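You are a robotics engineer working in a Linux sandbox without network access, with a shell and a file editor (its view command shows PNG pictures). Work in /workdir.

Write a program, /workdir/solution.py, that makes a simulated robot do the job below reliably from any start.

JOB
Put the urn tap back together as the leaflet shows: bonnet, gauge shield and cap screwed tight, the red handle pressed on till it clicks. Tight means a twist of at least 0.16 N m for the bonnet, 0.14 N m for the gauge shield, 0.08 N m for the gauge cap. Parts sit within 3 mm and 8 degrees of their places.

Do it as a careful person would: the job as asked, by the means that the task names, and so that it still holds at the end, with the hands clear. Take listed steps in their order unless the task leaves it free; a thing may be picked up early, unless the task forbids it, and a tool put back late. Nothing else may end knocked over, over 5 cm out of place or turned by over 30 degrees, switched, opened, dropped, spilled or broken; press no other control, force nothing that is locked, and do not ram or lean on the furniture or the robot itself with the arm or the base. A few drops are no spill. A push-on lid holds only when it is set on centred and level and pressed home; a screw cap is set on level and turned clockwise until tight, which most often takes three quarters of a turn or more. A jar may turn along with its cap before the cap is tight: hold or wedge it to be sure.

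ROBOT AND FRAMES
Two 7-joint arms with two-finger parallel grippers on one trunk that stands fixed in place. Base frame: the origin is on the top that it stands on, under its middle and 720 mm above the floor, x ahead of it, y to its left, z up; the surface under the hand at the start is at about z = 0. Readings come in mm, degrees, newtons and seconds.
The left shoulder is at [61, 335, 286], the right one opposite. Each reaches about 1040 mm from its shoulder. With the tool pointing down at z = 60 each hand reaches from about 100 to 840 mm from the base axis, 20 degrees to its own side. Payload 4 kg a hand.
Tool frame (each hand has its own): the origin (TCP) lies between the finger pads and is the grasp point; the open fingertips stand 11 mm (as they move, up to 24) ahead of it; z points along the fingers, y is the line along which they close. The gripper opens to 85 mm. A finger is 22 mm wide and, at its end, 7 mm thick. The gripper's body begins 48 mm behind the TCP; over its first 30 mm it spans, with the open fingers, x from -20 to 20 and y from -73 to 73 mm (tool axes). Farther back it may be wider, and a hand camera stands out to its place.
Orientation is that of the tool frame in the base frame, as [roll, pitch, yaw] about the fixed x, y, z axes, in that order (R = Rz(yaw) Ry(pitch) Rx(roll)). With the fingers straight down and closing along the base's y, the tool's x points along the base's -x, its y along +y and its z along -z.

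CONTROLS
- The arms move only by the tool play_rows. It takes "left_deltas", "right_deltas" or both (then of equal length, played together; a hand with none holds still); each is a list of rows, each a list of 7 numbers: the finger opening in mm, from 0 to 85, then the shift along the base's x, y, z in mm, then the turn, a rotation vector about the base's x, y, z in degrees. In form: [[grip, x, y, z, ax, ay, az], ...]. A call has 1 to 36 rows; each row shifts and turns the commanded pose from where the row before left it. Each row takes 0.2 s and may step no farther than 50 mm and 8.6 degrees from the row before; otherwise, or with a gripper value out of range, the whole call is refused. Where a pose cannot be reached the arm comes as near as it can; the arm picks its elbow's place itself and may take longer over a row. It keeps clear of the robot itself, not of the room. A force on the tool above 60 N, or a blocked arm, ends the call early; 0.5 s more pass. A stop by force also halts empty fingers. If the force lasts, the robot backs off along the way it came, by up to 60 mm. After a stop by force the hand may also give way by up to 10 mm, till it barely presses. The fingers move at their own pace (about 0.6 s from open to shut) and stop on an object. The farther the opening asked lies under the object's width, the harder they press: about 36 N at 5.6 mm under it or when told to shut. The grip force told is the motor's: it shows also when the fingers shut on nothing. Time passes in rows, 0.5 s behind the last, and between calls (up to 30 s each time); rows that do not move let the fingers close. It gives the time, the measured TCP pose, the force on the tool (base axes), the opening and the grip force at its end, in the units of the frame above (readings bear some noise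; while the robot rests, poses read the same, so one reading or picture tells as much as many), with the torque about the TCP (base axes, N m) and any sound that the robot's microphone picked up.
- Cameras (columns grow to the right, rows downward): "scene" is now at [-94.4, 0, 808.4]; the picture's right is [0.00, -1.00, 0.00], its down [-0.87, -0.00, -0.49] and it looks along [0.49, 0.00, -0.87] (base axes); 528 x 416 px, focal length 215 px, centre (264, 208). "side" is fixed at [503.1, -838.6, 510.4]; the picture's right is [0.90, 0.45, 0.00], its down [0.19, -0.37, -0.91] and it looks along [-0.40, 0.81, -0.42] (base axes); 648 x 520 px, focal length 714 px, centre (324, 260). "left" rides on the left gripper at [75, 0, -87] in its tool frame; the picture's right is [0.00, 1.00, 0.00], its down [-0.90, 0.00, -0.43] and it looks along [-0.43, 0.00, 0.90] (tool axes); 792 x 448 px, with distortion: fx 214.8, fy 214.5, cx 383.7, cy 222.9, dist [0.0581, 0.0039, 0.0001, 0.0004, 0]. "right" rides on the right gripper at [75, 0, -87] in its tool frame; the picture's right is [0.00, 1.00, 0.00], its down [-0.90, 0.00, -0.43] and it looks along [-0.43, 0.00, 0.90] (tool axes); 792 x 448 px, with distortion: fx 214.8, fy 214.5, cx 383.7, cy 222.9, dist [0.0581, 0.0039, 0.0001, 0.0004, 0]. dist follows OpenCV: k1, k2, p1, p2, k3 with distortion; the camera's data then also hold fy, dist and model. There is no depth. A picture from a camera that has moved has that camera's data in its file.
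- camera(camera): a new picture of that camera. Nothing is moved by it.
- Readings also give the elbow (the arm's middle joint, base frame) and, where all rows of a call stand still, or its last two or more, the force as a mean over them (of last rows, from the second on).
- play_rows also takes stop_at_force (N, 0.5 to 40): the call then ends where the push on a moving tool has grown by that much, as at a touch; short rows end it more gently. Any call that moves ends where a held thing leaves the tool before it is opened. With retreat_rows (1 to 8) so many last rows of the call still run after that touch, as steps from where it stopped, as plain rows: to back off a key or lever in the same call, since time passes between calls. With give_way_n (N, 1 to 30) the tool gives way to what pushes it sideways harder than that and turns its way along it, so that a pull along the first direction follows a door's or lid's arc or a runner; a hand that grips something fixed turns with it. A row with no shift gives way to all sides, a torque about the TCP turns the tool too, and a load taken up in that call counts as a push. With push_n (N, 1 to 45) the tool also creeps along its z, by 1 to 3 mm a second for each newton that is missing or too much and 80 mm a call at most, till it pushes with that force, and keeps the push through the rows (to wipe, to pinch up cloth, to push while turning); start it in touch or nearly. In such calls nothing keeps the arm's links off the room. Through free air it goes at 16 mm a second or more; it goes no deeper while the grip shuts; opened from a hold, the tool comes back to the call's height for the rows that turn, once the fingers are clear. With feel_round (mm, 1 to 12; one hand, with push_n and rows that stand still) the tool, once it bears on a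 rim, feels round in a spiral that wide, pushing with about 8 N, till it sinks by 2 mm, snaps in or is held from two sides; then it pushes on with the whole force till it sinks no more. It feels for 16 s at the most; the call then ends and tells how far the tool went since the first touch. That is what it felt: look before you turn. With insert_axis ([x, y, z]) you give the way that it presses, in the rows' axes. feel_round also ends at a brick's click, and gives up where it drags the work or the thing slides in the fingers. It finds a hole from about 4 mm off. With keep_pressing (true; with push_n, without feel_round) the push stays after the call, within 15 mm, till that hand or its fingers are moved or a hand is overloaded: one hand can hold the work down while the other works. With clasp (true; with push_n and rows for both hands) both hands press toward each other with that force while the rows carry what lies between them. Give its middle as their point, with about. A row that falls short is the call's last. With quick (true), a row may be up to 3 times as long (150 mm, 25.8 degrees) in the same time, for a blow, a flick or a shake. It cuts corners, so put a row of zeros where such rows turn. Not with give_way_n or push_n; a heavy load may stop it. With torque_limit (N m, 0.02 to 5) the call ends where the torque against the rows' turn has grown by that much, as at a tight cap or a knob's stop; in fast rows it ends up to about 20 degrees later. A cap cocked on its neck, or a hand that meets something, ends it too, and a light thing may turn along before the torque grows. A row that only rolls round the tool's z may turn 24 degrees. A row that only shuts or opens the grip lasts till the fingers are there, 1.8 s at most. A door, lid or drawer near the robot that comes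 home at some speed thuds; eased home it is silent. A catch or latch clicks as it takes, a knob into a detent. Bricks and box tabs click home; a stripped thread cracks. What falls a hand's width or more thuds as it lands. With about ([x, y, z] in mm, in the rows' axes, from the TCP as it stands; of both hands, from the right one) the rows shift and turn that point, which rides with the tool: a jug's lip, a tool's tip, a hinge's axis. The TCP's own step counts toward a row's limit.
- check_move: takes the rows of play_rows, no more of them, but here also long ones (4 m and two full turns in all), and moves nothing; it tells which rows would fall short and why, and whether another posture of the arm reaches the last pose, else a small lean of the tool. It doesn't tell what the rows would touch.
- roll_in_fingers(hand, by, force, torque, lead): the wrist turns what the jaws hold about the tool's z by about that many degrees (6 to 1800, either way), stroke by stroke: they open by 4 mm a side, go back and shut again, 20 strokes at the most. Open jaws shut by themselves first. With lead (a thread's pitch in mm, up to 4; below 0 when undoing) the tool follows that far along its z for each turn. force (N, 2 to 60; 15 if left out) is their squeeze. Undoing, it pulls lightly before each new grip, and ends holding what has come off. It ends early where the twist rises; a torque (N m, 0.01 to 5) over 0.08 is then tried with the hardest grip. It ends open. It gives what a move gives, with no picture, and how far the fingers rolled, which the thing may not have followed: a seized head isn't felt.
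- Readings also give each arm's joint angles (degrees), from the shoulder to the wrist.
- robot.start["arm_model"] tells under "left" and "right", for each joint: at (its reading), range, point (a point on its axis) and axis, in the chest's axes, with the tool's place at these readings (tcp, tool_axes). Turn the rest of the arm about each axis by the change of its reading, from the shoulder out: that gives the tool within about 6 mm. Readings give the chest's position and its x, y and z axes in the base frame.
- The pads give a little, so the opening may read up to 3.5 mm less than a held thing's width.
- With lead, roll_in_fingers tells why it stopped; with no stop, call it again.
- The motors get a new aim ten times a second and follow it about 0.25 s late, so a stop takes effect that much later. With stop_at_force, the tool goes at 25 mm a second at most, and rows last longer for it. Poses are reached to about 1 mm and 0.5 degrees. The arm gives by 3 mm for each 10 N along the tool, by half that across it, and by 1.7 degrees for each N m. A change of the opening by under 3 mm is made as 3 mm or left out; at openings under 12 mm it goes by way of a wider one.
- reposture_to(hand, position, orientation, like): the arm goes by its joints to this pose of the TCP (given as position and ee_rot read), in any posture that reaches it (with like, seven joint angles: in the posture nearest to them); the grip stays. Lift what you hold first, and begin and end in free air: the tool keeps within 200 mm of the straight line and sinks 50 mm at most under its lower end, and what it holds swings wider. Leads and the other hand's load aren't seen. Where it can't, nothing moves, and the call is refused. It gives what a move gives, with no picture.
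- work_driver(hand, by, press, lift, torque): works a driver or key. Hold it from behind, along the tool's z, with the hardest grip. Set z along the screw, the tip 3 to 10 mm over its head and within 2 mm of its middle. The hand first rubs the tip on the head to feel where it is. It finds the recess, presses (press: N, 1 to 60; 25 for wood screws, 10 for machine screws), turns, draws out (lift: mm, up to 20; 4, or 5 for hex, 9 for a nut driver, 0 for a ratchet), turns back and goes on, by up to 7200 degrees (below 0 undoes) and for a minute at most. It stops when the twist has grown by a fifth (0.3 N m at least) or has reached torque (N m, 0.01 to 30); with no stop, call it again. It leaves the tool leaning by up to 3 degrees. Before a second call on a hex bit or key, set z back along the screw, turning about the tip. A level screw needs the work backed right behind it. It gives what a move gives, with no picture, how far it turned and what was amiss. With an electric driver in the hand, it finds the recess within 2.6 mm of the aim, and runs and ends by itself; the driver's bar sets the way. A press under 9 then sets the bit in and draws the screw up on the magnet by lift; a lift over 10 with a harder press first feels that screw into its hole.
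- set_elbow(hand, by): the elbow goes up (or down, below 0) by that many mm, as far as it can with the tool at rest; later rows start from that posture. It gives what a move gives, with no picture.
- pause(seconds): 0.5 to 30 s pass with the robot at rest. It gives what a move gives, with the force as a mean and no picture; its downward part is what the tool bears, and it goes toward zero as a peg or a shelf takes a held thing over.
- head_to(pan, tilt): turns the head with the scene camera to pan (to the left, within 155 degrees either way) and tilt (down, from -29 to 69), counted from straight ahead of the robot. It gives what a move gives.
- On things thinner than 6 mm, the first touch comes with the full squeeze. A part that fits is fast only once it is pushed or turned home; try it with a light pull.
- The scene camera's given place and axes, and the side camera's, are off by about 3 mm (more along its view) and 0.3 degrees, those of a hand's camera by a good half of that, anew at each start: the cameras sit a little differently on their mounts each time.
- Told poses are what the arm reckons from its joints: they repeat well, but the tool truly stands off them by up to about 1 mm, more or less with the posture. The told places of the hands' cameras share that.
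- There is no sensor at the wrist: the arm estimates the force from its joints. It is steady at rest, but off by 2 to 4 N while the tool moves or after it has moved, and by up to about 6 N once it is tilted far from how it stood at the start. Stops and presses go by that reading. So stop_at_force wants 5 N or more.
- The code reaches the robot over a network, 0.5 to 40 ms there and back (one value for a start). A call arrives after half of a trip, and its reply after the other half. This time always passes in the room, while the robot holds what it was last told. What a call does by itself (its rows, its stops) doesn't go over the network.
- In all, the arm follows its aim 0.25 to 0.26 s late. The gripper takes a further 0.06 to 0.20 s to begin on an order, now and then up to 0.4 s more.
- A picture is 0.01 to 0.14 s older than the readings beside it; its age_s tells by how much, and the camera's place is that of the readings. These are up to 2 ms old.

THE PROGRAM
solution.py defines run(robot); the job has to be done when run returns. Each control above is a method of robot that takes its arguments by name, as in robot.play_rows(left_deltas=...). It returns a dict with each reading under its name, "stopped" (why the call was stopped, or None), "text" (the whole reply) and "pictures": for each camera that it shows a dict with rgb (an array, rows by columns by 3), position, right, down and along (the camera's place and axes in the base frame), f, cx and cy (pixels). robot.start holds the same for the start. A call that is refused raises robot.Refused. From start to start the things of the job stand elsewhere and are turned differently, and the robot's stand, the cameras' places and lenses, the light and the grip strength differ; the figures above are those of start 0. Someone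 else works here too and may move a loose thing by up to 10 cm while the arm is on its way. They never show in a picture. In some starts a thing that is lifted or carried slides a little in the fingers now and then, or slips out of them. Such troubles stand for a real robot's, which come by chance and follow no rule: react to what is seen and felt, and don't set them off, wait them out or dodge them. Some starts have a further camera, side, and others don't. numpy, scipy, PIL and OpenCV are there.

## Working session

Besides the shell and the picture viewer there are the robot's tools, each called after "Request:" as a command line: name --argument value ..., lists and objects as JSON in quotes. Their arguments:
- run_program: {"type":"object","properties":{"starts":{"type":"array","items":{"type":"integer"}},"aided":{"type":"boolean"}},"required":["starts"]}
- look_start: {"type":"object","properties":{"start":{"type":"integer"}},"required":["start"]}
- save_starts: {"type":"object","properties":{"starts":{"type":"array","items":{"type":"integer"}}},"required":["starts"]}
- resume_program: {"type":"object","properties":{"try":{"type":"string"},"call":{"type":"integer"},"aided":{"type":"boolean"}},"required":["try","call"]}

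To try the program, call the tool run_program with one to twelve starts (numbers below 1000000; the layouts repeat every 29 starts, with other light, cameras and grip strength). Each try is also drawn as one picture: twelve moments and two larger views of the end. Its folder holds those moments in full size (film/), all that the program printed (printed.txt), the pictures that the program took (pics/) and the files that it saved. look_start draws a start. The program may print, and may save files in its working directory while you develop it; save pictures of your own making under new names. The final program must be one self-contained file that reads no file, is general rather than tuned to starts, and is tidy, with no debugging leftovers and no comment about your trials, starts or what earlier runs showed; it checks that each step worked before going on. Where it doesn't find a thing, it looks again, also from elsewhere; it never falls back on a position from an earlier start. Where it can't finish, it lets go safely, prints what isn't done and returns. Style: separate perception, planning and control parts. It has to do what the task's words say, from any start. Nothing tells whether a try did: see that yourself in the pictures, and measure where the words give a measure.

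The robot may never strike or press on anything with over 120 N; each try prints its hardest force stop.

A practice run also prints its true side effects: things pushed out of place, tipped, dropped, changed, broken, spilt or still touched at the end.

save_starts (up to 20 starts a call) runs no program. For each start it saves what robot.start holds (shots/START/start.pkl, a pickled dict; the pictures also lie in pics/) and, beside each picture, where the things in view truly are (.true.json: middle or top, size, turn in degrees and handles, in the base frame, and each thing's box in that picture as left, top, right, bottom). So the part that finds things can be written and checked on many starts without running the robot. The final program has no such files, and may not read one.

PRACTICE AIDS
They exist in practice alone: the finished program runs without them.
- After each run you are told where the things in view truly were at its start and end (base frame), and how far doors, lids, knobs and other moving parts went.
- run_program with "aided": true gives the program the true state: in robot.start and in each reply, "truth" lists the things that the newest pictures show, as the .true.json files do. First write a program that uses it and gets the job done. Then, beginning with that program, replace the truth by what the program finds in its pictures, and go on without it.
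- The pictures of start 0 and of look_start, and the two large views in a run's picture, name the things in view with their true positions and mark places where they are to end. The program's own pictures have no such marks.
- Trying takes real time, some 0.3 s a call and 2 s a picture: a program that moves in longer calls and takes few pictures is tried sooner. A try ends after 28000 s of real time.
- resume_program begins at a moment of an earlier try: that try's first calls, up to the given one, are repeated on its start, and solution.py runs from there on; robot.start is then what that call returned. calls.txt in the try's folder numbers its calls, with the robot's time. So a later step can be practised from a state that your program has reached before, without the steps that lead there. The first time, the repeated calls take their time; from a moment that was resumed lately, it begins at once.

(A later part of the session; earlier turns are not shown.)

Request:
run_program --starts '[0,1,2,3,4,5,6,7,8,9,10,11]' --aided true

```text
start 0: the program ran to its end; ended at 22 s after 15 calls; force stops 0; side effects: none; picture: runs/016_start0/film.png
truly, at the start (base frame, mm): seat cup middle [189.0, -318.0, 11.0], turned 25.0 degrees; valve stem middle [200.0, 214.0, 26.0], turned -23.0 degrees; valve spring middle [101.0, -91.0, 8.0], turned -131.0 degrees; gauge seal middle [194.0, -164.0, 4.0], turned -141.0 degrees; sight tube middle [284.0, 138.0, 54.0], turned -91.0 degrees; bonnet middle [179.0, -99.0, 21.0], turned -130.0 degrees; tap handle middle [218.0, 79.0, 9.0], turned 73.0 degrees; gauge shield middle [403.0, 322.0, 14.0], turned -158.0 degrees; gauge cap middle [247.0, -179.0, 8.0], turned 151.0 degrees; leaflet middle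 [489.0, -24.0, 133.0], turned -91.0 degrees; wash jet middle [303.0, -375.0, 17.0], turned -91.0 degrees; spacer bush middle [371.0, -367.0, 8.0], turned -91.0 degrees; wash jet middle [258.0, -374.0, 17.0], turned -91.0 degrees; wash jet middle [302.0, -419.0, 17.0], turned -91.0 degrees; wash jet middle [257.0, -418.0, 17.0], turned -91.0 degrees; wash jet middle [213.0, -373.0, 17.0], turned -91.0 degrees
truly, at the end (base frame, mm): seat cup middle [189.0, -318.0, 11.0], turned 25.0 degrees; valve stem middle [200.0, 214.0, 26.0], turned -23.0 degrees; valve spring middle [101.0, -91.0, 8.0], turned -131.0 degrees; gauge seal middle [194.0, -164.0, 4.0], turned -141.0 degrees; sight tube middle [284.0, 138.0, 54.0], turned -91.0 degrees; bonnet middle [179.0, -99.0, 21.0], turned -130.0 degrees; tap handle middle [218.0, 79.0, 9.0], turned 73.0 degrees; gauge shield middle [403.0, 322.0, 14.0], turned -158.0 degrees; gauge cap middle [247.0, -179.0, 8.0], turned 151.0 degrees; folded blue t-shirt middle [195.0, 578.0, 31.0], turned -89.0 degrees; wash arm middle [315.0, -672.0, 13.0], turned -91.0 degrees; folded blue t-shirt middle [196.0, 569.0, 10.0], turned -92.0 degrees; rinse arm middle [387.0, -673.0, 10.0], turned -91.0 degrees; leaflet middle [541.0, -674.0, 133.0], turned -91.0 degrees
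left False 0.0 [ 12.1  34.1 -30.7  55.6  16.7  93.9 142.8] [ 12.1  34.1 -30.7  55.6  16.7  93.9 142.8]
right False 0.0 [108.8 -31.6  64.  100.7  28.1  93.8 133.5] [108.8 -31.6  64.  100.7  28.1  93.8 133.5]
True [ 33.   -9.4 -26.6 109.6  -4.   79.  -43.5] [-24.6  14.4  53.8  81.6 -11.5  89.7  12.7] 11.4
True [ 86.5 -10.   17.1 111.    3.1  78.6 -54.9] [ 61.8 -32.8  88.7  81.6  33.1  98.1 -33.3] 22.3

start 1: the program ran to its end; ended at 26 s after 15 calls; force stops 0; side effects: none; picture: runs/016_start1/film.png
truly, at the start (base frame, mm): seat cup middle [139.0, -278.0, 11.0], turned 48.0 degrees; valve stem middle [287.0, 371.0, 26.0], turned -9.0 degrees; valve spring middle [188.0, -254.0, 8.0], turned -48.0 degrees; gauge seal middle [108.0, -183.0, 4.0], turned -5.0 degrees; sight tube middle [269.0, 217.0, 54.0], turned -83.0 degrees; bonnet middle [168.0, 145.0, 21.0], turned 90.0 degrees; tap handle middle [143.0, 291.0, 9.0], turned -16.0 degrees; gauge shield middle [66.0, 89.0, 14.0], turned 133.0 degrees; gauge cap middle [291.0, -220.0, 8.0], turned 3.0 degrees; spacer bush middle [336.0, -332.0, 8.0], turned -91.0 degrees; leaflet middle [452.0, 6.0, 133.0], turned -93.0 degrees; wash jet middle [267.0, -339.0, 17.0], turned -91.0 degrees; wash jet middle [267.0, -383.0, 17.0], turned -91.0 degrees; wash jet middle [222.0, -339.0, 17.0], turned -91.0 degrees; thrust washer middle [335.0, -397.0, 3.0], turned -91.0 degrees; wash jet middle [222.0, -383.0, 17.0], turned -91.0 degrees
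truly, at the end (base frame, mm): seat cup middle [139.0, -278.0, 11.0], turned 48.0 degrees; valve stem middle [287.0, 371.0, 26.0], turned -9.0 degrees; valve spring middle [188.0, -254.0, 8.0], turned -48.0 degrees; gauge seal middle [108.0, -183.0, 4.0], turned -5.0 degrees; sight tube middle [269.0, 217.0, 54.0], turned -83.0 degrees; bonnet middle [168.0, 145.0, 21.0], turned 90.0 degrees; tap handle middle [143.0, 291.0, 9.0], turned -16.0 degrees; gauge shield middle [66.0, 89.0, 14.0], turned 133.0 degrees; gauge cap middle [291.0, -220.0, 8.0], turned 3.0 degrees; draining block middle [266.0, 242.0, 9.0], turned -83.0 degrees; wash jet middle [267.0, -339.0, 17.0], turned -91.0 degrees; spacer bush middle [336.0, -332.0, 8.0], turned -91.0 degrees; leaflet middle [452.0, 6.0, 133.0], turned -93.0 degrees; wash jet middle [222.0, -339.0, 17.0], turned -91.0 degrees; wash jet middle [267.0, -383.0, 17.0], turned -91.0 degrees; wash jet middle [177.0, -338.0, 17.0], turned -91.0 degrees
left True 18.0 [ 15.4   8.6 -23.9  86.4   3.5  85.8 140.6] [ 138.5    6.4 -176.5  106.3    0.5   80.2   20.2]
right False 0.0 [118.5 -30.3  72.5  99.   28.8  90.7 131.9] [118.5 -30.3  72.5  99.   28.8  90.7 131.9]
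short [300. 170. 330.]
short [160. 110. 330.]
False [ 175.4   12.7 -175.6  112.3    0.8   80.3   -4.4] [ 175.8   11.6 -175.1  111.     0.3   80.5   -1.7] 21.5
short [ 300. -170.  330.]
short [ 160. -110.  330.]
False [153.5 -60.2  46.3 104.3  45.2 117.1 175.5] [153.6 -60.3  46.1 104.5  45.1 117.2 175.8] 26.2

start 2: the program ran to its end; ended at 18 s after 15 calls; force stops 0; side effects: none; picture: runs/016_start2/film.png
truly, at the start (base frame, mm): seat cup middle [215.0, -286.0, 11.0], turned -13.0 degrees; valve stem middle [50.0, 244.0, 26.0], turned 76.0 degrees; valve spring middle [46.0, -108.0, 8.0], turned 123.0 degrees; gauge seal middle [229.0, -237.0, 4.0], turned 96.0 degrees; sight tube middle [199.0, 159.0, 54.0], turned -61.0 degrees; bonnet middle [96.0, -35.0, 21.0], turned 92.0 degrees; tap handle middle [137.0, 74.0, 9.0], turned 117.0 degrees; gauge shield middle [263.0, 309.0, 14.0], turned -37.0 degrees; gauge cap middle [120.0, -195.0, 8.0], turned 96.0 degrees; leaflet middle [454.0, -76.0, 133.0], turned -92.0 degrees; thrust washer middle [335.0, -468.0, 3.0], turned -91.0 degrees; wash jet middle [267.0, -454.0, 17.0], turned -91.0 degrees; spacer bush middle [336.0, -403.0, 8.0], turned -91.0 degrees; wash jet middle [268.0, -410.0, 17.0], turned -91.0 degrees; leaflet middle [506.0, -710.0, 133.0], turned -91.0 degrees; wash jet middle [222.0, -453.0, 17.0], turned -91.0 degrees
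truly, at the end (base frame, mm): seat cup middle [215.0, -286.0, 11.0], turned -13.0 degrees; valve stem middle [50.0, 244.0, 26.0], turned 76.0 degrees; valve spring middle [46.0, -108.0, 8.0], turned 123.0 degrees; gauge seal middle [229.0, -237.0, 4.0], turned 96.0 degrees; sight tube middle [199.0, 159.0, 54.0], turned -61.0 degrees; bonnet middle [96.0, -35.0, 21.0], turned 92.0 degrees; tap handle middle [137.0, 74.0, 9.0], turned 117.0 degrees; gauge shield middle [263.0, 309.0, 14.0], turned -37.0 degrees; gauge cap middle [120.0, -195.0, 8.0], turned 96.0 degrees; wash jet middle [268.0, -410.0, 17.0], turned -91.0 degrees; spacer bush middle [336.0, -403.0, 8.0], turned -91.0 degrees; wash jet middle [267.0, -454.0, 17.0], turned -91.0 degrees; wash jet middle [223.0, -409.0, 17.0], turned -91.0 degrees; thrust washer middle [335.0, -468.0, 3.0], turned -91.0 degrees; wash jet middle [222.0, -453.0, 17.0], turned -91.0 degrees; jet block middle [222.0, -431.0, 8.0], turned -91.0 degrees
left False 0.0 [ 33.1  25.9  -6.   58.7   2.6  95.4 141.8] [ 33.1  25.9  -6.   58.7   2.6  95.4 141.8]
right False 0.0 [   0.8    7.    33.1   92.    -3.9   82.  -147.4] [   0.8    7.    33.1   92.    -3.9   82.  -147.4]
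True [ 57.8  -9.   -6.2 110.2  -1.   78.7 -48.7] [-15.   20.5  73.5  81.3 -19.6  92.9  21.9] 11.2
short [ 300. -170.  330.]
short [ 160. -110.  330.]
False [  48.2   57.5  137.7  105.2  -40.2  117.5 -175.5] [  48.3   57.5  137.8  105.3  -40.   117.4 -175.4] 17.5

start 3: the program ran to its end; ended at 22 s after 14 calls; force stops 0; side effects: none; picture: runs/016_start3/film.png
truly, at the start (base frame, mm): seat cup middle [171.0, -274.0, 11.0], turned 87.0 degrees; valve stem middle [176.0, 183.0, 26.0], turned -158.0 degrees; valve spring middle [135.0, -222.0, 8.0], turned -135.0 degrees; gauge seal middle [342.0, -315.0, 4.0], turned 152.0 degrees; sight tube middle [254.0, 126.0, 54.0], turned -94.0 degrees; bonnet middle [122.0, 235.0, 21.0], turned -122.0 degrees; tap handle middle [134.0, 112.0, 9.0], turned -129.0 degrees; gauge shield middle [95.0, 51.0, 14.0], turned 140.0 degrees; gauge cap middle [82.0, -142.0, 8.0], turned -160.0 degrees; leaflet middle [453.0, -59.0, 133.0], turned -91.0 degrees; leaflet middle [506.0, -710.0, 133.0], turned -91.0 degrees; thrust washer middle [335.0, -468.0, 3.0], turned -91.0 degrees; wash jet middle [267.0, -454.0, 17.0], turned -91.0 degrees; spacer bush middle [336.0, -403.0, 8.0], turned -91.0 degrees; wash jet middle [268.0, -410.0, 17.0], turned -91.0 degrees; wash jet middle [222.0, -453.0, 17.0], turned -91.0 degrees
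truly, at the end (base frame, mm): seat cup middle [171.0, -274.0, 11.0], turned 87.0 degrees; valve stem middle [176.0, 183.0, 26.0], turned -158.0 degrees; valve spring middle [135.0, -222.0, 8.0], turned -135.0 degrees; gauge seal middle [342.0, -315.0, 4.0], turned 152.0 degrees; sight tube middle [254.0, 126.0, 54.0], turned -94.0 degrees; bonnet middle [122.0, 235.0, 21.0], turned -122.0 degrees; tap handle middle [134.0, 112.0, 9.0], turned -129.0 degrees; gauge shield middle [95.0, 51.0, 14.0], turned 140.0 degrees; gauge cap middle [82.0, -142.0, 8.0], turned -160.0 degrees; wash arm middle [280.0, -707.0, 13.0], turned -91.0 degrees; folded blue t-shirt middle [160.0, 542.0, 31.0], turned -89.0 degrees; rinse arm middle [352.0, -708.0, 10.0], turned -91.0 degrees; leaflet middle [506.0, -710.0, 133.0], turned -91.0 degrees; folded blue t-shirt middle [161.0, 534.0, 10.0], turned -92.0 degrees; wash jet middle [222.0, -453.0, 17.0], turned -91.0 degrees; wash jet middle [267.0, -454.0, 17.0], turned -91.0 degrees
left False 0.0 [ 33.4  28.8 -10.4  54.4   5.   97.1 138.2] [ 33.4  28.8 -10.4  54.4   5.   97.1 138.2]
right False 0.0 [  -6.5    8.9   27.4   87.2   -4.    84.8 -145.9] [  -6.5    8.9   27.4   87.2   -4.    84.8 -145.9]
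True [ 55.7  -8.9  -8.2 110.1  -1.3  78.8 -48.3] [-14.1  20.6  74.8  81.8 -19.8  92.7  22. ] 10.7
True [ 37.9  -9.6 -22.5 110.   -3.5  78.9 -44.7] [-21.1  15.8  59.8  81.6 -13.6  90.2  14.9] 21.8

start 4: the program ran to its end; ended at 23 s after 16 calls; force stops 0; side effects: none; picture: runs/016_start4/film.png
truly, at the start (base frame, mm): seat cup middle [154.0, -350.0, 11.0], turned -117.0 degrees; valve stem middle [140.0, 186.0, 26.0], turned 105.0 degrees; valve spring middle [330.0, -289.0, 8.0], turned 108.0 degrees; gauge seal middle [147.0, -197.0, 4.0], turned -110.0 degrees; sight tube middle [239.0, 111.0, 54.0], turned -77.0 degrees; bonnet middle [228.0, 294.0, 21.0], turned 49.0 degrees; tap handle middle [335.0, 226.0, 9.0], turned -40.0 degrees; gauge shield middle [181.0, 39.0, 14.0], turned 87.0 degrees; gauge cap middle [125.0, -86.0, 8.0], turned 122.0 degrees; leaflet middle [453.0, -59.0, 133.0], turned -91.0 degrees; spacer bush middle [336.0, -403.0, 8.0], turned -91.0 degrees; thrust washer middle [335.0, -468.0, 3.0], turned -91.0 degrees; wash jet middle [268.0, -410.0, 17.0], turned -91.0 degrees; wash jet middle [267.0, -454.0, 17.0], turned -91.0 degrees; wash jet middle [223.0, -409.0, 17.0], turned -91.0 degrees; wash jet middle [222.0, -453.0, 17.0], turned -91.0 degrees
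truly, at the end (base frame, mm): seat cup middle [154.0, -350.0, 11.0], turned -117.0 degrees; valve stem middle [140.0, 186.0, 26.0], turned 105.0 degrees; valve spring middle [330.0, -289.0, 8.0], turned 108.0 degrees; gauge seal middle [147.0, -197.0, 4.0], turned -110.0 degrees; sight tube middle [239.0, 111.0, 54.0], turned -77.0 degrees; bonnet middle [228.0, 294.0, 21.0], turned 49.0 degrees; tap handle middle [335.0, 226.0, 9.0], turned -40.0 degrees; gauge shield middle [181.0, 39.0, 14.0], turned 87.0 degrees; gauge cap middle [125.0, -86.0, 8.0], turned 122.0 degrees; wash arm middle [280.0, -707.0, 13.0], turned -91.0 degrees; folded blue t-shirt middle [160.0, 542.0, 31.0], turned -89.0 degrees; rinse arm middle [352.0, -708.0, 10.0], turned -91.0 degrees; leaflet middle [506.0, -710.0, 133.0], turned -91.0 degrees; folded blue t-shirt middle [161.0, 534.0, 10.0], turned -92.0 degrees; wash jet middle [222.0, -453.0, 17.0], turned -91.0 degrees; wash jet middle [267.0, -454.0, 17.0], turned -91.0 degrees
left False 0.0 [ 28.8  40.4 -12.9  40.8   8.4  99.4 142.7] [ 28.8  40.4 -12.9  40.8   8.4  99.4 142.7]
right False 0.0 [  45.9   20.2   82.    90.3  -20.    86.9 -143.2] [  45.9   20.2   82.    90.3  -20.    86.9 -143.2]
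True [ 54.7  -8.8  -9.4 110.   -1.2  78.8 -48.8] [-13.6  19.7  74.   81.9 -18.8  92.2  21. ] 12.7
True [107.3 -12.5  32.8 111.3   6.8  79.4 -61.2] [ 63.2 -41.2  77.7  81.5  41.3 104.6 -41.9] 22.9

start 5: the program ran to its end; ended at 17 s after 16 calls; force stops 0; side effects: none; picture: runs/016_start5/film.png
truly, at the start (base frame, mm): seat cup middle [87.0, 5.0, 11.0], turned 155.0 degrees; valve stem middle [292.0, 305.0, 26.0], turned 44.0 degrees; valve spring middle [132.0, -141.0, 8.0], turned -18.0 degrees; gauge seal middle [140.0, 55.0, 4.0], turned -134.0 degrees; sight tube middle [255.0, 156.0, 54.0], turned -99.0 degrees; bonnet middle [153.0, 155.0, 21.0], turned 139.0 degrees; tap handle middle [83.0, 202.0, 9.0], turned -11.0 degrees; gauge shield middle [196.0, 281.0, 14.0], turned -45.0 degrees; gauge cap middle [338.0, -247.0, 8.0], turned 19.0 degrees; leaflet middle [453.0, 11.0, 133.0], turned -91.0 degrees; draining block middle [259.0, 181.0, 9.0], turned -99.0 degrees; spacer bush middle [335.0, -332.0, 8.0], turned -91.0 degrees; wash jet middle [267.0, -339.0, 17.0], turned -91.0 degrees; wash jet middle [267.0, -383.0, 17.0], turned -91.0 degrees; wash jet middle [222.0, -339.0, 17.0], turned -91.0 degrees; thrust washer middle [335.0, -397.0, 3.0], turned -91.0 degrees
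truly, at the end (base frame, mm): seat cup middle [87.0, 5.0, 11.0], turned 155.0 degrees; valve stem middle [292.0, 305.0, 26.0], turned 44.0 degrees; valve spring middle [132.0, -141.0, 8.0], turned -18.0 degrees; gauge seal middle [140.0, 55.0, 4.0], turned -134.0 degrees; sight tube middle [255.0, 156.0, 54.0], turned -99.0 degrees; bonnet middle [153.0, 155.0, 21.0], turned 139.0 degrees; tap handle middle [83.0, 202.0, 9.0], turned -11.0 degrees; gauge shield middle [196.0, 281.0, 14.0], turned -45.0 degrees; gauge cap middle [338.0, -247.0, 8.0], turned 19.0 degrees; leaflet middle [453.0, 11.0, 133.0], turned -91.0 degrees; spacer bush middle [335.0, -332.0, 8.0], turned -91.0 degrees; wash jet middle [267.0, -339.0, 17.0], turned -91.0 degrees; folded blue t-shirt middle [160.0, 613.0, 31.0], turned -89.0 degrees; wash jet middle [222.0, -339.0, 17.0], turned -91.0 degrees; wash jet middle [267.0, -383.0, 17.0], turned -91.0 degrees; folded blue t-shirt middle [161.0, 604.0, 10.0], turned -92.0 degrees
left False 0.0 [ -6.5  18.4 -44.2  81.7  12.7  84.9 142.7] [ -6.5  18.4 -44.2  81.7  12.7  84.9 142.7]
right False 0.0 [-26.3  18.1 -63.   87.2  16.2  84.6 142.9] [-26.3  18.1 -63.   87.2  16.2  84.6 142.9]
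True [ 15.  -11.1 -39.6 109.   -7.1  79.7 -37.6] [-36.9  12.6  36.6  80.9  -7.5  89.2   7.9] 12.5
short [ 300. -170.  330.]
short [ 160. -110.  330.]
False [ -17.7   60.5 -127.6   97.5   51.1  117.3  175.6] [ -17.8   60.4 -127.7   97.6   51.   117.2  175.5] 16.9

start 6: the program ran to its end; ended at 17 s after 14 calls; force stops 0; side effects: none; picture: runs/016_start6/film.png
truly, at the start (base frame, mm): seat cup middle [61.0, -127.0, 11.0], turned 77.0 degrees; valve stem middle [181.0, 155.0, 26.0], turned 26.0 degrees; valve spring middle [150.0, -183.0, 8.0], turned -127.0 degrees; gauge seal middle [302.0, -302.0, 4.0], turned -96.0 degrees; sight tube middle [260.0, 171.0, 54.0], turned -110.0 degrees; bonnet middle [83.0, 71.0, 21.0], turned -40.0 degrees; tap handle middle [108.0, 229.0, 9.0], turned 64.0 degrees; gauge shield middle [255.0, 321.0, 14.0], turned 51.0 degrees; gauge cap middle [213.0, -195.0, 8.0], turned -145.0 degrees; leaflet middle [453.0, 11.0, 133.0], turned -91.0 degrees; spacer bush middle [335.0, -332.0, 8.0], turned -91.0 degrees; draining block middle [269.0, 194.0, 9.0], turned -110.0 degrees; wash jet middle [267.0, -339.0, 17.0], turned -91.0 degrees; wash jet middle [267.0, -383.0, 17.0], turned -91.0 degrees; wash jet middle [222.0, -339.0, 17.0], turned -91.0 degrees; thrust washer middle [335.0, -397.0, 3.0], turned -91.0 degrees
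truly, at the end (base frame, mm): seat cup middle [61.0, -127.0, 11.0], turned 77.0 degrees; valve stem middle [181.0, 155.0, 26.0], turned 26.0 degrees; valve spring middle [150.0, -183.0, 8.0], turned -127.0 degrees; gauge seal middle [302.0, -302.0, 4.0], turned -96.0 degrees; sight tube middle [260.0, 171.0, 54.0], turned -110.0 degrees; bonnet middle [83.0, 71.0, 21.0], turned -40.0 degrees; tap handle middle [108.0, 229.0, 9.0], turned 64.0 degrees; gauge shield middle [255.0, 321.0, 14.0], turned 51.0 degrees; gauge cap middle [213.0, -195.0, 8.0], turned -145.0 degrees; leaflet middle [453.0, 11.0, 133.0], turned -91.0 degrees; draining block middle [269.0, 194.0, 9.0], turned -110.0 degrees; wash arm middle [280.0, -636.0, 13.0], turned -91.0 degrees; rinse arm middle [352.0, -637.0, 10.0], turned -91.0 degrees; leaflet middle [505.0, -639.0, 133.0], turned -91.0 degrees; nozzle block middle [215.0, -911.0, 8.0], turned -91.0 degrees; clean-out stopper middle [260.0, -933.0, 17.0], turned -91.0 degrees
left False 0.0 [ -4.5  15.8 -38.1  82.2   9.7  85.4 146.7] [ -4.5  15.8 -38.1  82.2   9.7  85.4 146.7]
right False 0.0 [-37.3  19.7 -76.2  86.5  19.   88.5 141.5] [-37.3  19.7 -76.2  86.5  19.   88.5 141.5]
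short [300. 170. 330.]
short [160. 110. 330.]
False [ -15.5   59.6 -125.4   94.5   52.3  117.4  175.5] [ -15.7   59.6 -125.7   95.2   52.4  117.2  175.6] 5.0
True [-15.4 -20.1 -55.  109.  -16.6  83.3 -20.8] [-56.3  11.4  10.8  80.3  -2.2  88.5   2.2] 16.6

start 7: the program ran to its end; ended at 23 s after 16 calls; force stops 0; side effects: none; picture: runs/016_start7/film.png
truly, at the start (base frame, mm): seat cup middle [141.0, -188.0, 11.0], turned -163.0 degrees; valve stem middle [104.0, -127.0, 26.0], turned 105.0 degrees; valve spring middle [305.0, -290.0, 8.0], turned 43.0 degrees; gauge seal middle [266.0, -320.0, 4.0], turned -133.0 degrees; sight tube middle [291.0, 144.0, 54.0], turned -64.0 degrees; bonnet middle [356.0, 200.0, 21.0], turned 63.0 degrees; tap handle middle [184.0, 133.0, 9.0], turned 179.0 degrees; gauge shield middle [33.0, 173.0, 14.0], turned 110.0 degrees; gauge cap middle [128.0, -266.0, 8.0], turned -104.0 degrees; leaflet middle [454.0, -76.0, 133.0], turned -91.0 degrees; spacer bush middle [336.0, -403.0, 8.0], turned -91.0 degrees; wash jet middle [268.0, -410.0, 17.0], turned -91.0 degrees; wash jet middle [267.0, -454.0, 17.0], turned -91.0 degrees; thrust washer middle [335.0, -468.0, 3.0], turned -91.0 degrees; wash jet middle [223.0, -409.0, 17.0], turned -91.0 degrees; wash jet middle [222.0, -453.0, 17.0], turned -91.0 degrees
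truly, at the end (base frame, mm): seat cup middle [141.0, -188.0, 11.0], turned -163.0 degrees; valve stem middle [104.0, -127.0, 26.0], turned 105.0 degrees; valve spring middle [305.0, -290.0, 8.0], turned 43.0 degrees; gauge seal middle [266.0, -320.0, 4.0], turned -133.0 degrees; sight tube middle [291.0, 144.0, 54.0], turned -64.0 degrees; bonnet middle [356.0, 200.0, 21.0], turned 63.0 degrees; tap handle middle [184.0, 133.0, 9.0], turned 179.0 degrees; gauge shield middle [33.0, 173.0, 14.0], turned 110.0 degrees; gauge cap middle [128.0, -266.0, 8.0], turned -104.0 degrees; wash arm middle [280.0, -707.0, 13.0], turned -91.0 degrees; folded blue t-shirt middle [160.0, 542.0, 31.0], turned -89.0 degrees; rinse arm middle [352.0, -708.0, 10.0], turned -91.0 degrees; leaflet middle [506.0, -710.0, 133.0], turned -91.0 degrees; folded blue t-shirt middle [161.0, 534.0, 10.0], turned -92.0 degrees; wash jet middle [222.0, -453.0, 17.0], turned -91.0 degrees; wash jet middle [267.0, -454.0, 17.0], turned -91.0 degrees
left False 0.0 [ 31.6  42.5 -10.2  36.7   6.9 101.2 142.1] [ 31.6  42.5 -10.2  36.7   6.9 101.2 142.1]
right False 0.0 [-130.8  -39.1  -65.8   96.   -35.8   99.9 -116.3] [-130.8  -39.1  -65.8   96.   -35.8   99.9 -116.3]
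True [ 58.7  -9.   -5.9 110.2  -0.6  78.7 -49.4] [-14.1  20.4  74.6  81.7 -19.7  92.6  21.9] 12.0
True [-27.6 -28.7 -55.5 109.2 -23.4  88.1  -8.7] [-66.4  11.4  -2.   80.1   0.2  88.5  -0.4] 22.9

start 8: the program ran to its end; ended at 20 s after 15 calls; force stops 0; side effects: none; picture: runs/016_start8/film.png
truly, at the start (base frame, mm): seat cup middle [362.0, -236.0, 11.0], turned 43.0 degrees; valve stem middle [83.0, 130.0, 26.0], turned 34.0 degrees; valve spring middle [175.0, 0.0, 8.0], turned 9.0 degrees; gauge seal middle [258.0, -68.0, 4.0], turned 37.0 degrees; sight tube middle [290.0, 200.0, 54.0], turned -111.0 degrees; bonnet middle [152.0, 246.0, 21.0], turned 136.0 degrees; tap handle middle [121.0, 83.0, 9.0], turned -94.0 degrees; gauge shield middle [265.0, 358.0, 14.0], turned -165.0 degrees; gauge cap middle [267.0, -149.0, 8.0], turned -145.0 degrees; leaflet middle [489.0, 47.0, 133.0], turned -91.0 degrees; draining block middle [299.0, 224.0, 9.0], turned -111.0 degrees; wash jet middle [303.0, -304.0, 17.0], turned -91.0 degrees; wash jet middle [258.0, -303.0, 17.0], turned -91.0 degrees; spacer bush middle [371.0, -297.0, 8.0], turned -91.0 degrees; wash jet middle [213.0, -303.0, 17.0], turned -91.0 degrees; wash jet middle [302.0, -348.0, 17.0], turned -91.0 degrees
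truly, at the end (base frame, mm): seat cup middle [362.0, -236.0, 11.0], turned 43.0 degrees; valve stem middle [83.0, 130.0, 26.0], turned 34.0 degrees; valve spring middle [175.0, 0.0, 8.0], turned 9.0 degrees; gauge seal middle [258.0, -68.0, 4.0], turned 37.0 degrees; sight tube middle [290.0, 200.0, 54.0], turned -111.0 degrees; bonnet middle [152.0, 246.0, 21.0], turned 136.0 degrees; tap handle middle [121.0, 83.0, 9.0], turned -94.0 degrees; gauge shield middle [265.0, 358.0, 14.0], turned -165.0 degrees; gauge cap middle [267.0, -149.0, 8.0], turned -145.0 degrees; wash jet middle [303.0, -304.0, 17.0], turned -91.0 degrees; folded blue t-shirt middle [195.0, 648.0, 31.0], turned -89.0 degrees; wash jet middle [258.0, -303.0, 17.0], turned -91.0 degrees; wash jet middle [213.0, -303.0, 17.0], turned -91.0 degrees; spacer bush middle [371.0, -297.0, 8.0], turned -91.0 degrees; wash jet middle [302.0, -348.0, 17.0], turned -91.0 degrees; wash jet middle [257.0, -347.0, 17.0], turned -91.0 degrees
left False 0.0 [ -3.   14.4 -34.1  84.4   8.1  83.5 148.8] [ -3.   14.4 -34.1  84.4   8.1  83.5 148.8]
right False 0.0 [ 27.3   0.   -1.9  95.    0.   85.  150.9] [ 27.3   0.   -1.9  95.    0.   85.  150.9]
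True [ 19.5 -10.9 -36.6 109.4  -6.3  79.4 -39.5] [-34.3  12.8  40.2  81.   -8.2  89.2   8.9] 11.2
short [ 300. -170.  330.]
short [ 160. -110.  330.]
False [162.5 -59.2  46.7 102.7  44.9 117.4 175.6] [162.3 -59.3  46.5 103.1  44.8 117.3 175.5] 19.9

start 9: the program ran to its end; ended at 18 s after 16 calls; force stops 0; side effects: none; picture: runs/016_start9/film.png
truly, at the start (base frame, mm): seat cup middle [36.0, -74.0, 11.0], turned -20.0 degrees; valve stem middle [345.0, 351.0, 26.0], turned -81.0 degrees; valve spring middle [124.0, -24.0, 8.0], turned -24.0 degrees; gauge seal middle [154.0, -164.0, 4.0], turned 172.0 degrees; sight tube middle [236.0, 254.0, 54.0], turned -101.0 degrees; bonnet middle [68.0, 83.0, 21.0], turned 2.0 degrees; tap handle middle [252.0, 424.0, 9.0], turned 62.0 degrees; gauge shield middle [136.0, 202.0, 14.0], turned 81.0 degrees; gauge cap middle [72.0, -200.0, 8.0], turned -164.0 degrees; leaflet middle [453.0, 82.0, 133.0], turned -91.0 degrees; draining block middle [240.0, 278.0, 9.0], turned -101.0 degrees; spacer bush middle [335.0, -261.0, 8.0], turned -91.0 degrees; wash jet middle [267.0, -269.0, 17.0], turned -91.0 degrees; wash jet middle [222.0, -268.0, 17.0], turned -91.0 degrees; folded blue t-shirt middle [160.0, 684.0, 31.0], turned -89.0 degrees; folded blue t-shirt middle [161.0, 675.0, 10.0], turned -92.0 degrees
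truly, at the end (base frame, mm): seat cup middle [36.0, -74.0, 11.0], turned -20.0 degrees; valve stem middle [345.0, 351.0, 26.0], turned -81.0 degrees; valve spring middle [124.0, -24.0, 8.0], turned -24.0 degrees; gauge seal middle [154.0, -164.0, 4.0], turned 172.0 degrees; sight tube middle [236.0, 254.0, 54.0], turned -101.0 degrees; bonnet middle [68.0, 83.0, 21.0], turned 2.0 degrees; tap handle middle [252.0, 424.0, 9.0], turned 62.0 degrees; gauge shield middle [136.0, 202.0, 14.0], turned 81.0 degrees; gauge cap middle [72.0, -200.0, 8.0], turned -164.0 degrees; draining block middle [240.0, 278.0, 9.0], turned -101.0 degrees; leaflet middle [453.0, 82.0, 133.0], turned -91.0 degrees; wash arm middle [280.0, -566.0, 13.0], turned -91.0 degrees; clean-out stopper middle [260.0, -863.0, 17.0], turned -91.0 degrees; nozzle block middle [215.0, -840.0, 8.0], turned -91.0 degrees; rinse arm middle [352.0, -567.0, 10.0], turned -91.0 degrees; leaflet middle [505.0, -569.0, 133.0], turned -91.0 degrees
left False 0.0 [  14.5    8.    41.    91.6   -5.3   82.4 -153.1] [  14.5    8.    41.    91.6   -5.3   82.4 -153.1]
right False 0.0 [ 47.8  22.   -0.1  70.9   0.   86.9 132. ] [ 47.8  22.   -0.1  70.9   0.   86.9 132. ]
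short [300. 170. 330.]
short [160. 110. 330.]
False [  55.6   48.   126.2  101.6  -39.   107.4 -175.4] [  55.6   48.   126.2  101.6  -39.   107.4 -175.4] 6.6
True [ 66.5  -8.9   0.9 110.2   0.2  78.8 -50.9] [ 63.1 -22.2 105.8  81.7  21.4  91.9 -20.4] 17.7

start 10: the program ran to its end; ended at 23 s after 16 calls; force stops 0; side effects: none; picture: runs/016_start10/film.png
truly, at the start (base frame, mm): seat cup middle [135.0, -162.0, 11.0], turned -109.0 degrees; valve stem middle [216.0, 188.0, 7.0], turned 56.0 degrees; valve spring middle [327.0, -353.0, 8.0], turned 127.0 degrees; gauge seal middle [240.0, -297.0, 4.0], turned -110.0 degrees; sight tube middle [285.0, 128.0, 54.0], turned -88.0 degrees; bonnet middle [134.0, 136.0, 21.0], turned 118.0 degrees; tap handle middle [33.0, 154.0, 9.0], turned -143.0 degrees; gauge shield middle [121.0, 21.0, 14.0], turned 133.0 degrees; gauge cap middle [198.0, -183.0, 8.0], turned 4.0 degrees; leaflet middle [453.0, -72.0, 133.0], turned -90.0 degrees; spacer bush middle [336.0, -403.0, 8.0], turned -91.0 degrees; thrust washer middle [335.0, -468.0, 3.0], turned -91.0 degrees; wash jet middle [267.0, -454.0, 17.0], turned -91.0 degrees; wash jet middle [268.0, -410.0, 17.0], turned -91.0 degrees; leaflet middle [506.0, -710.0, 133.0], turned -91.0 degrees; wash jet middle [222.0, -453.0, 17.0], turned -91.0 degrees
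truly, at the end (base frame, mm): seat cup middle [135.0, -162.0, 11.0], turned -109.0 degrees; valve stem middle [216.0, 188.0, 7.0], turned 56.0 degrees; valve spring middle [327.0, -353.0, 8.0], turned 127.0 degrees; gauge seal middle [240.0, -297.0, 4.0], turned -110.0 degrees; sight tube middle [285.0, 128.0, 54.0], turned -88.0 degrees; bonnet middle [134.0, 136.0, 21.0], turned 118.0 degrees; tap handle middle [33.0, 154.0, 9.0], turned -143.0 degrees; gauge shield middle [121.0, 21.0, 14.0], turned 133.0 degrees; gauge cap middle [198.0, -183.0, 8.0], turned 4.0 degrees; wash arm middle [280.0, -707.0, 13.0], turned -91.0 degrees; folded blue t-shirt middle [160.0, 542.0, 31.0], turned -89.0 degrees; rinse arm middle [352.0, -708.0, 10.0], turned -91.0 degrees; leaflet middle [506.0, -710.0, 133.0], turned -91.0 degrees; folded blue t-shirt middle [161.0, 534.0, 10.0], turned -92.0 degrees; wash jet middle [222.0, -453.0, 17.0], turned -91.0 degrees; wash jet middle [267.0, -454.0, 17.0], turned -91.0 degrees
left False 0.0 [ 26.   40.2 -18.9  42.1  12.2  99.  141.2] [ 26.   40.2 -18.9  42.1  12.2  99.  141.2]
right False 0.0 [  28.3   20.2   62.4   83.6  -17.9   86.7 -146.2] [  28.3   20.2   62.4   83.6  -17.9   86.7 -146.2]
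True [ 48.9  -9.  -13.6 110.   -2.   78.7 -46.9] [-16.9  18.2  68.2  81.6 -16.9  91.6  18.8] 12.5
True [ 75.2  -9.4   8.1 110.6   1.3  78.9 -52.8] [ 61.3 -26.   98.7  81.8  25.7  93.5 -25.1] 22.8

start 11: the program ran to its end; ended at 16 s after 16 calls; force stops 0; side effects: none; picture: runs/016_start11/film.png
truly, at the start (base frame, mm): seat cup middle [97.0, 53.0, 11.0], turned -41.0 degrees; valve stem middle [61.0, 158.0, 26.0], turned -12.0 degrees; valve spring middle [91.0, -112.0, 8.0], turned 96.0 degrees; gauge seal middle [283.0, -262.0, 4.0], turned -175.0 degrees; sight tube middle [263.0, 167.0, 54.0], turned -103.0 degrees; bonnet middle [166.0, 139.0, 21.0], turned -40.0 degrees; tap handle middle [340.0, 274.0, 9.0], turned 117.0 degrees; gauge shield middle [194.0, 323.0, 14.0], turned -137.0 degrees; gauge cap middle [254.0, -174.0, 8.0], turned -128.0 degrees; leaflet middle [446.0, 1.0, 133.0], turned -93.0 degrees; spacer bush middle [336.0, -332.0, 8.0], turned -91.0 degrees; wash jet middle [267.0, -339.0, 17.0], turned -91.0 degrees; wash jet middle [222.0, -339.0, 17.0], turned -91.0 degrees; thrust washer middle [335.0, -397.0, 3.0], turned -91.0 degrees; wash jet middle [267.0, -383.0, 17.0], turned -91.0 degrees; draining block middle [269.0, 191.0, 9.0], turned -103.0 degrees
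truly, at the end (base frame, mm): seat cup middle [97.0, 53.0, 11.0], turned -41.0 degrees; valve stem middle [61.0, 158.0, 26.0], turned -12.0 degrees; valve spring middle [91.0, -112.0, 8.0], turned 96.0 degrees; gauge seal middle [283.0, -262.0, 4.0], turned -175.0 degrees; sight tube middle [263.0, 167.0, 54.0], turned -103.0 degrees; bonnet middle [166.0, 139.0, 21.0], turned -40.0 degrees; tap handle middle [340.0, 274.0, 9.0], turned 117.0 degrees; gauge shield middle [194.0, 323.0, 14.0], turned -137.0 degrees; gauge cap middle [254.0, -174.0, 8.0], turned -128.0 degrees; wash arm middle [280.0, -636.0, 13.0], turned -91.0 degrees; draining block middle [269.0, 191.0, 9.0], turned -103.0 degrees; rinse arm middle [352.0, -637.0, 10.0], turned -91.0 degrees; leaflet middle [506.0, -639.0, 133.0], turned -91.0 degrees; leaflet middle [446.0, 1.0, 133.0], turned -93.0 degrees; nozzle block middle [216.0, -911.0, 8.0], turned -91.0 degrees; clean-out stopper middle [260.0, -933.0, 17.0], turned -91.0 degrees
left False 0.0 [  29.5   24.5   55.9   76.4  -20.1   89.1 -155.9] [  29.5   24.5   55.9   76.4  -20.1   89.1 -155.9]
right False 0.0 [ -1.2  19.5 -40.1  79.7  12.5  85.2 141.6] [ -1.2  19.5 -40.1  79.7  12.5  85.2 141.6]
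short [300. 170. 330.]
short [160. 110. 330.]
False [  50.3   57.2  124.5   91.2  -51.9  117.3 -175.4] [  50.3   57.2  124.7   91.4  -51.7  117.4 -175.6] 5.4
True [ 19.5 -11.2 -36.  109.7  -6.6  79.3 -38.7] [-34.3  12.8  40.3  81.   -8.3  89.1   9.1] 15.7
```

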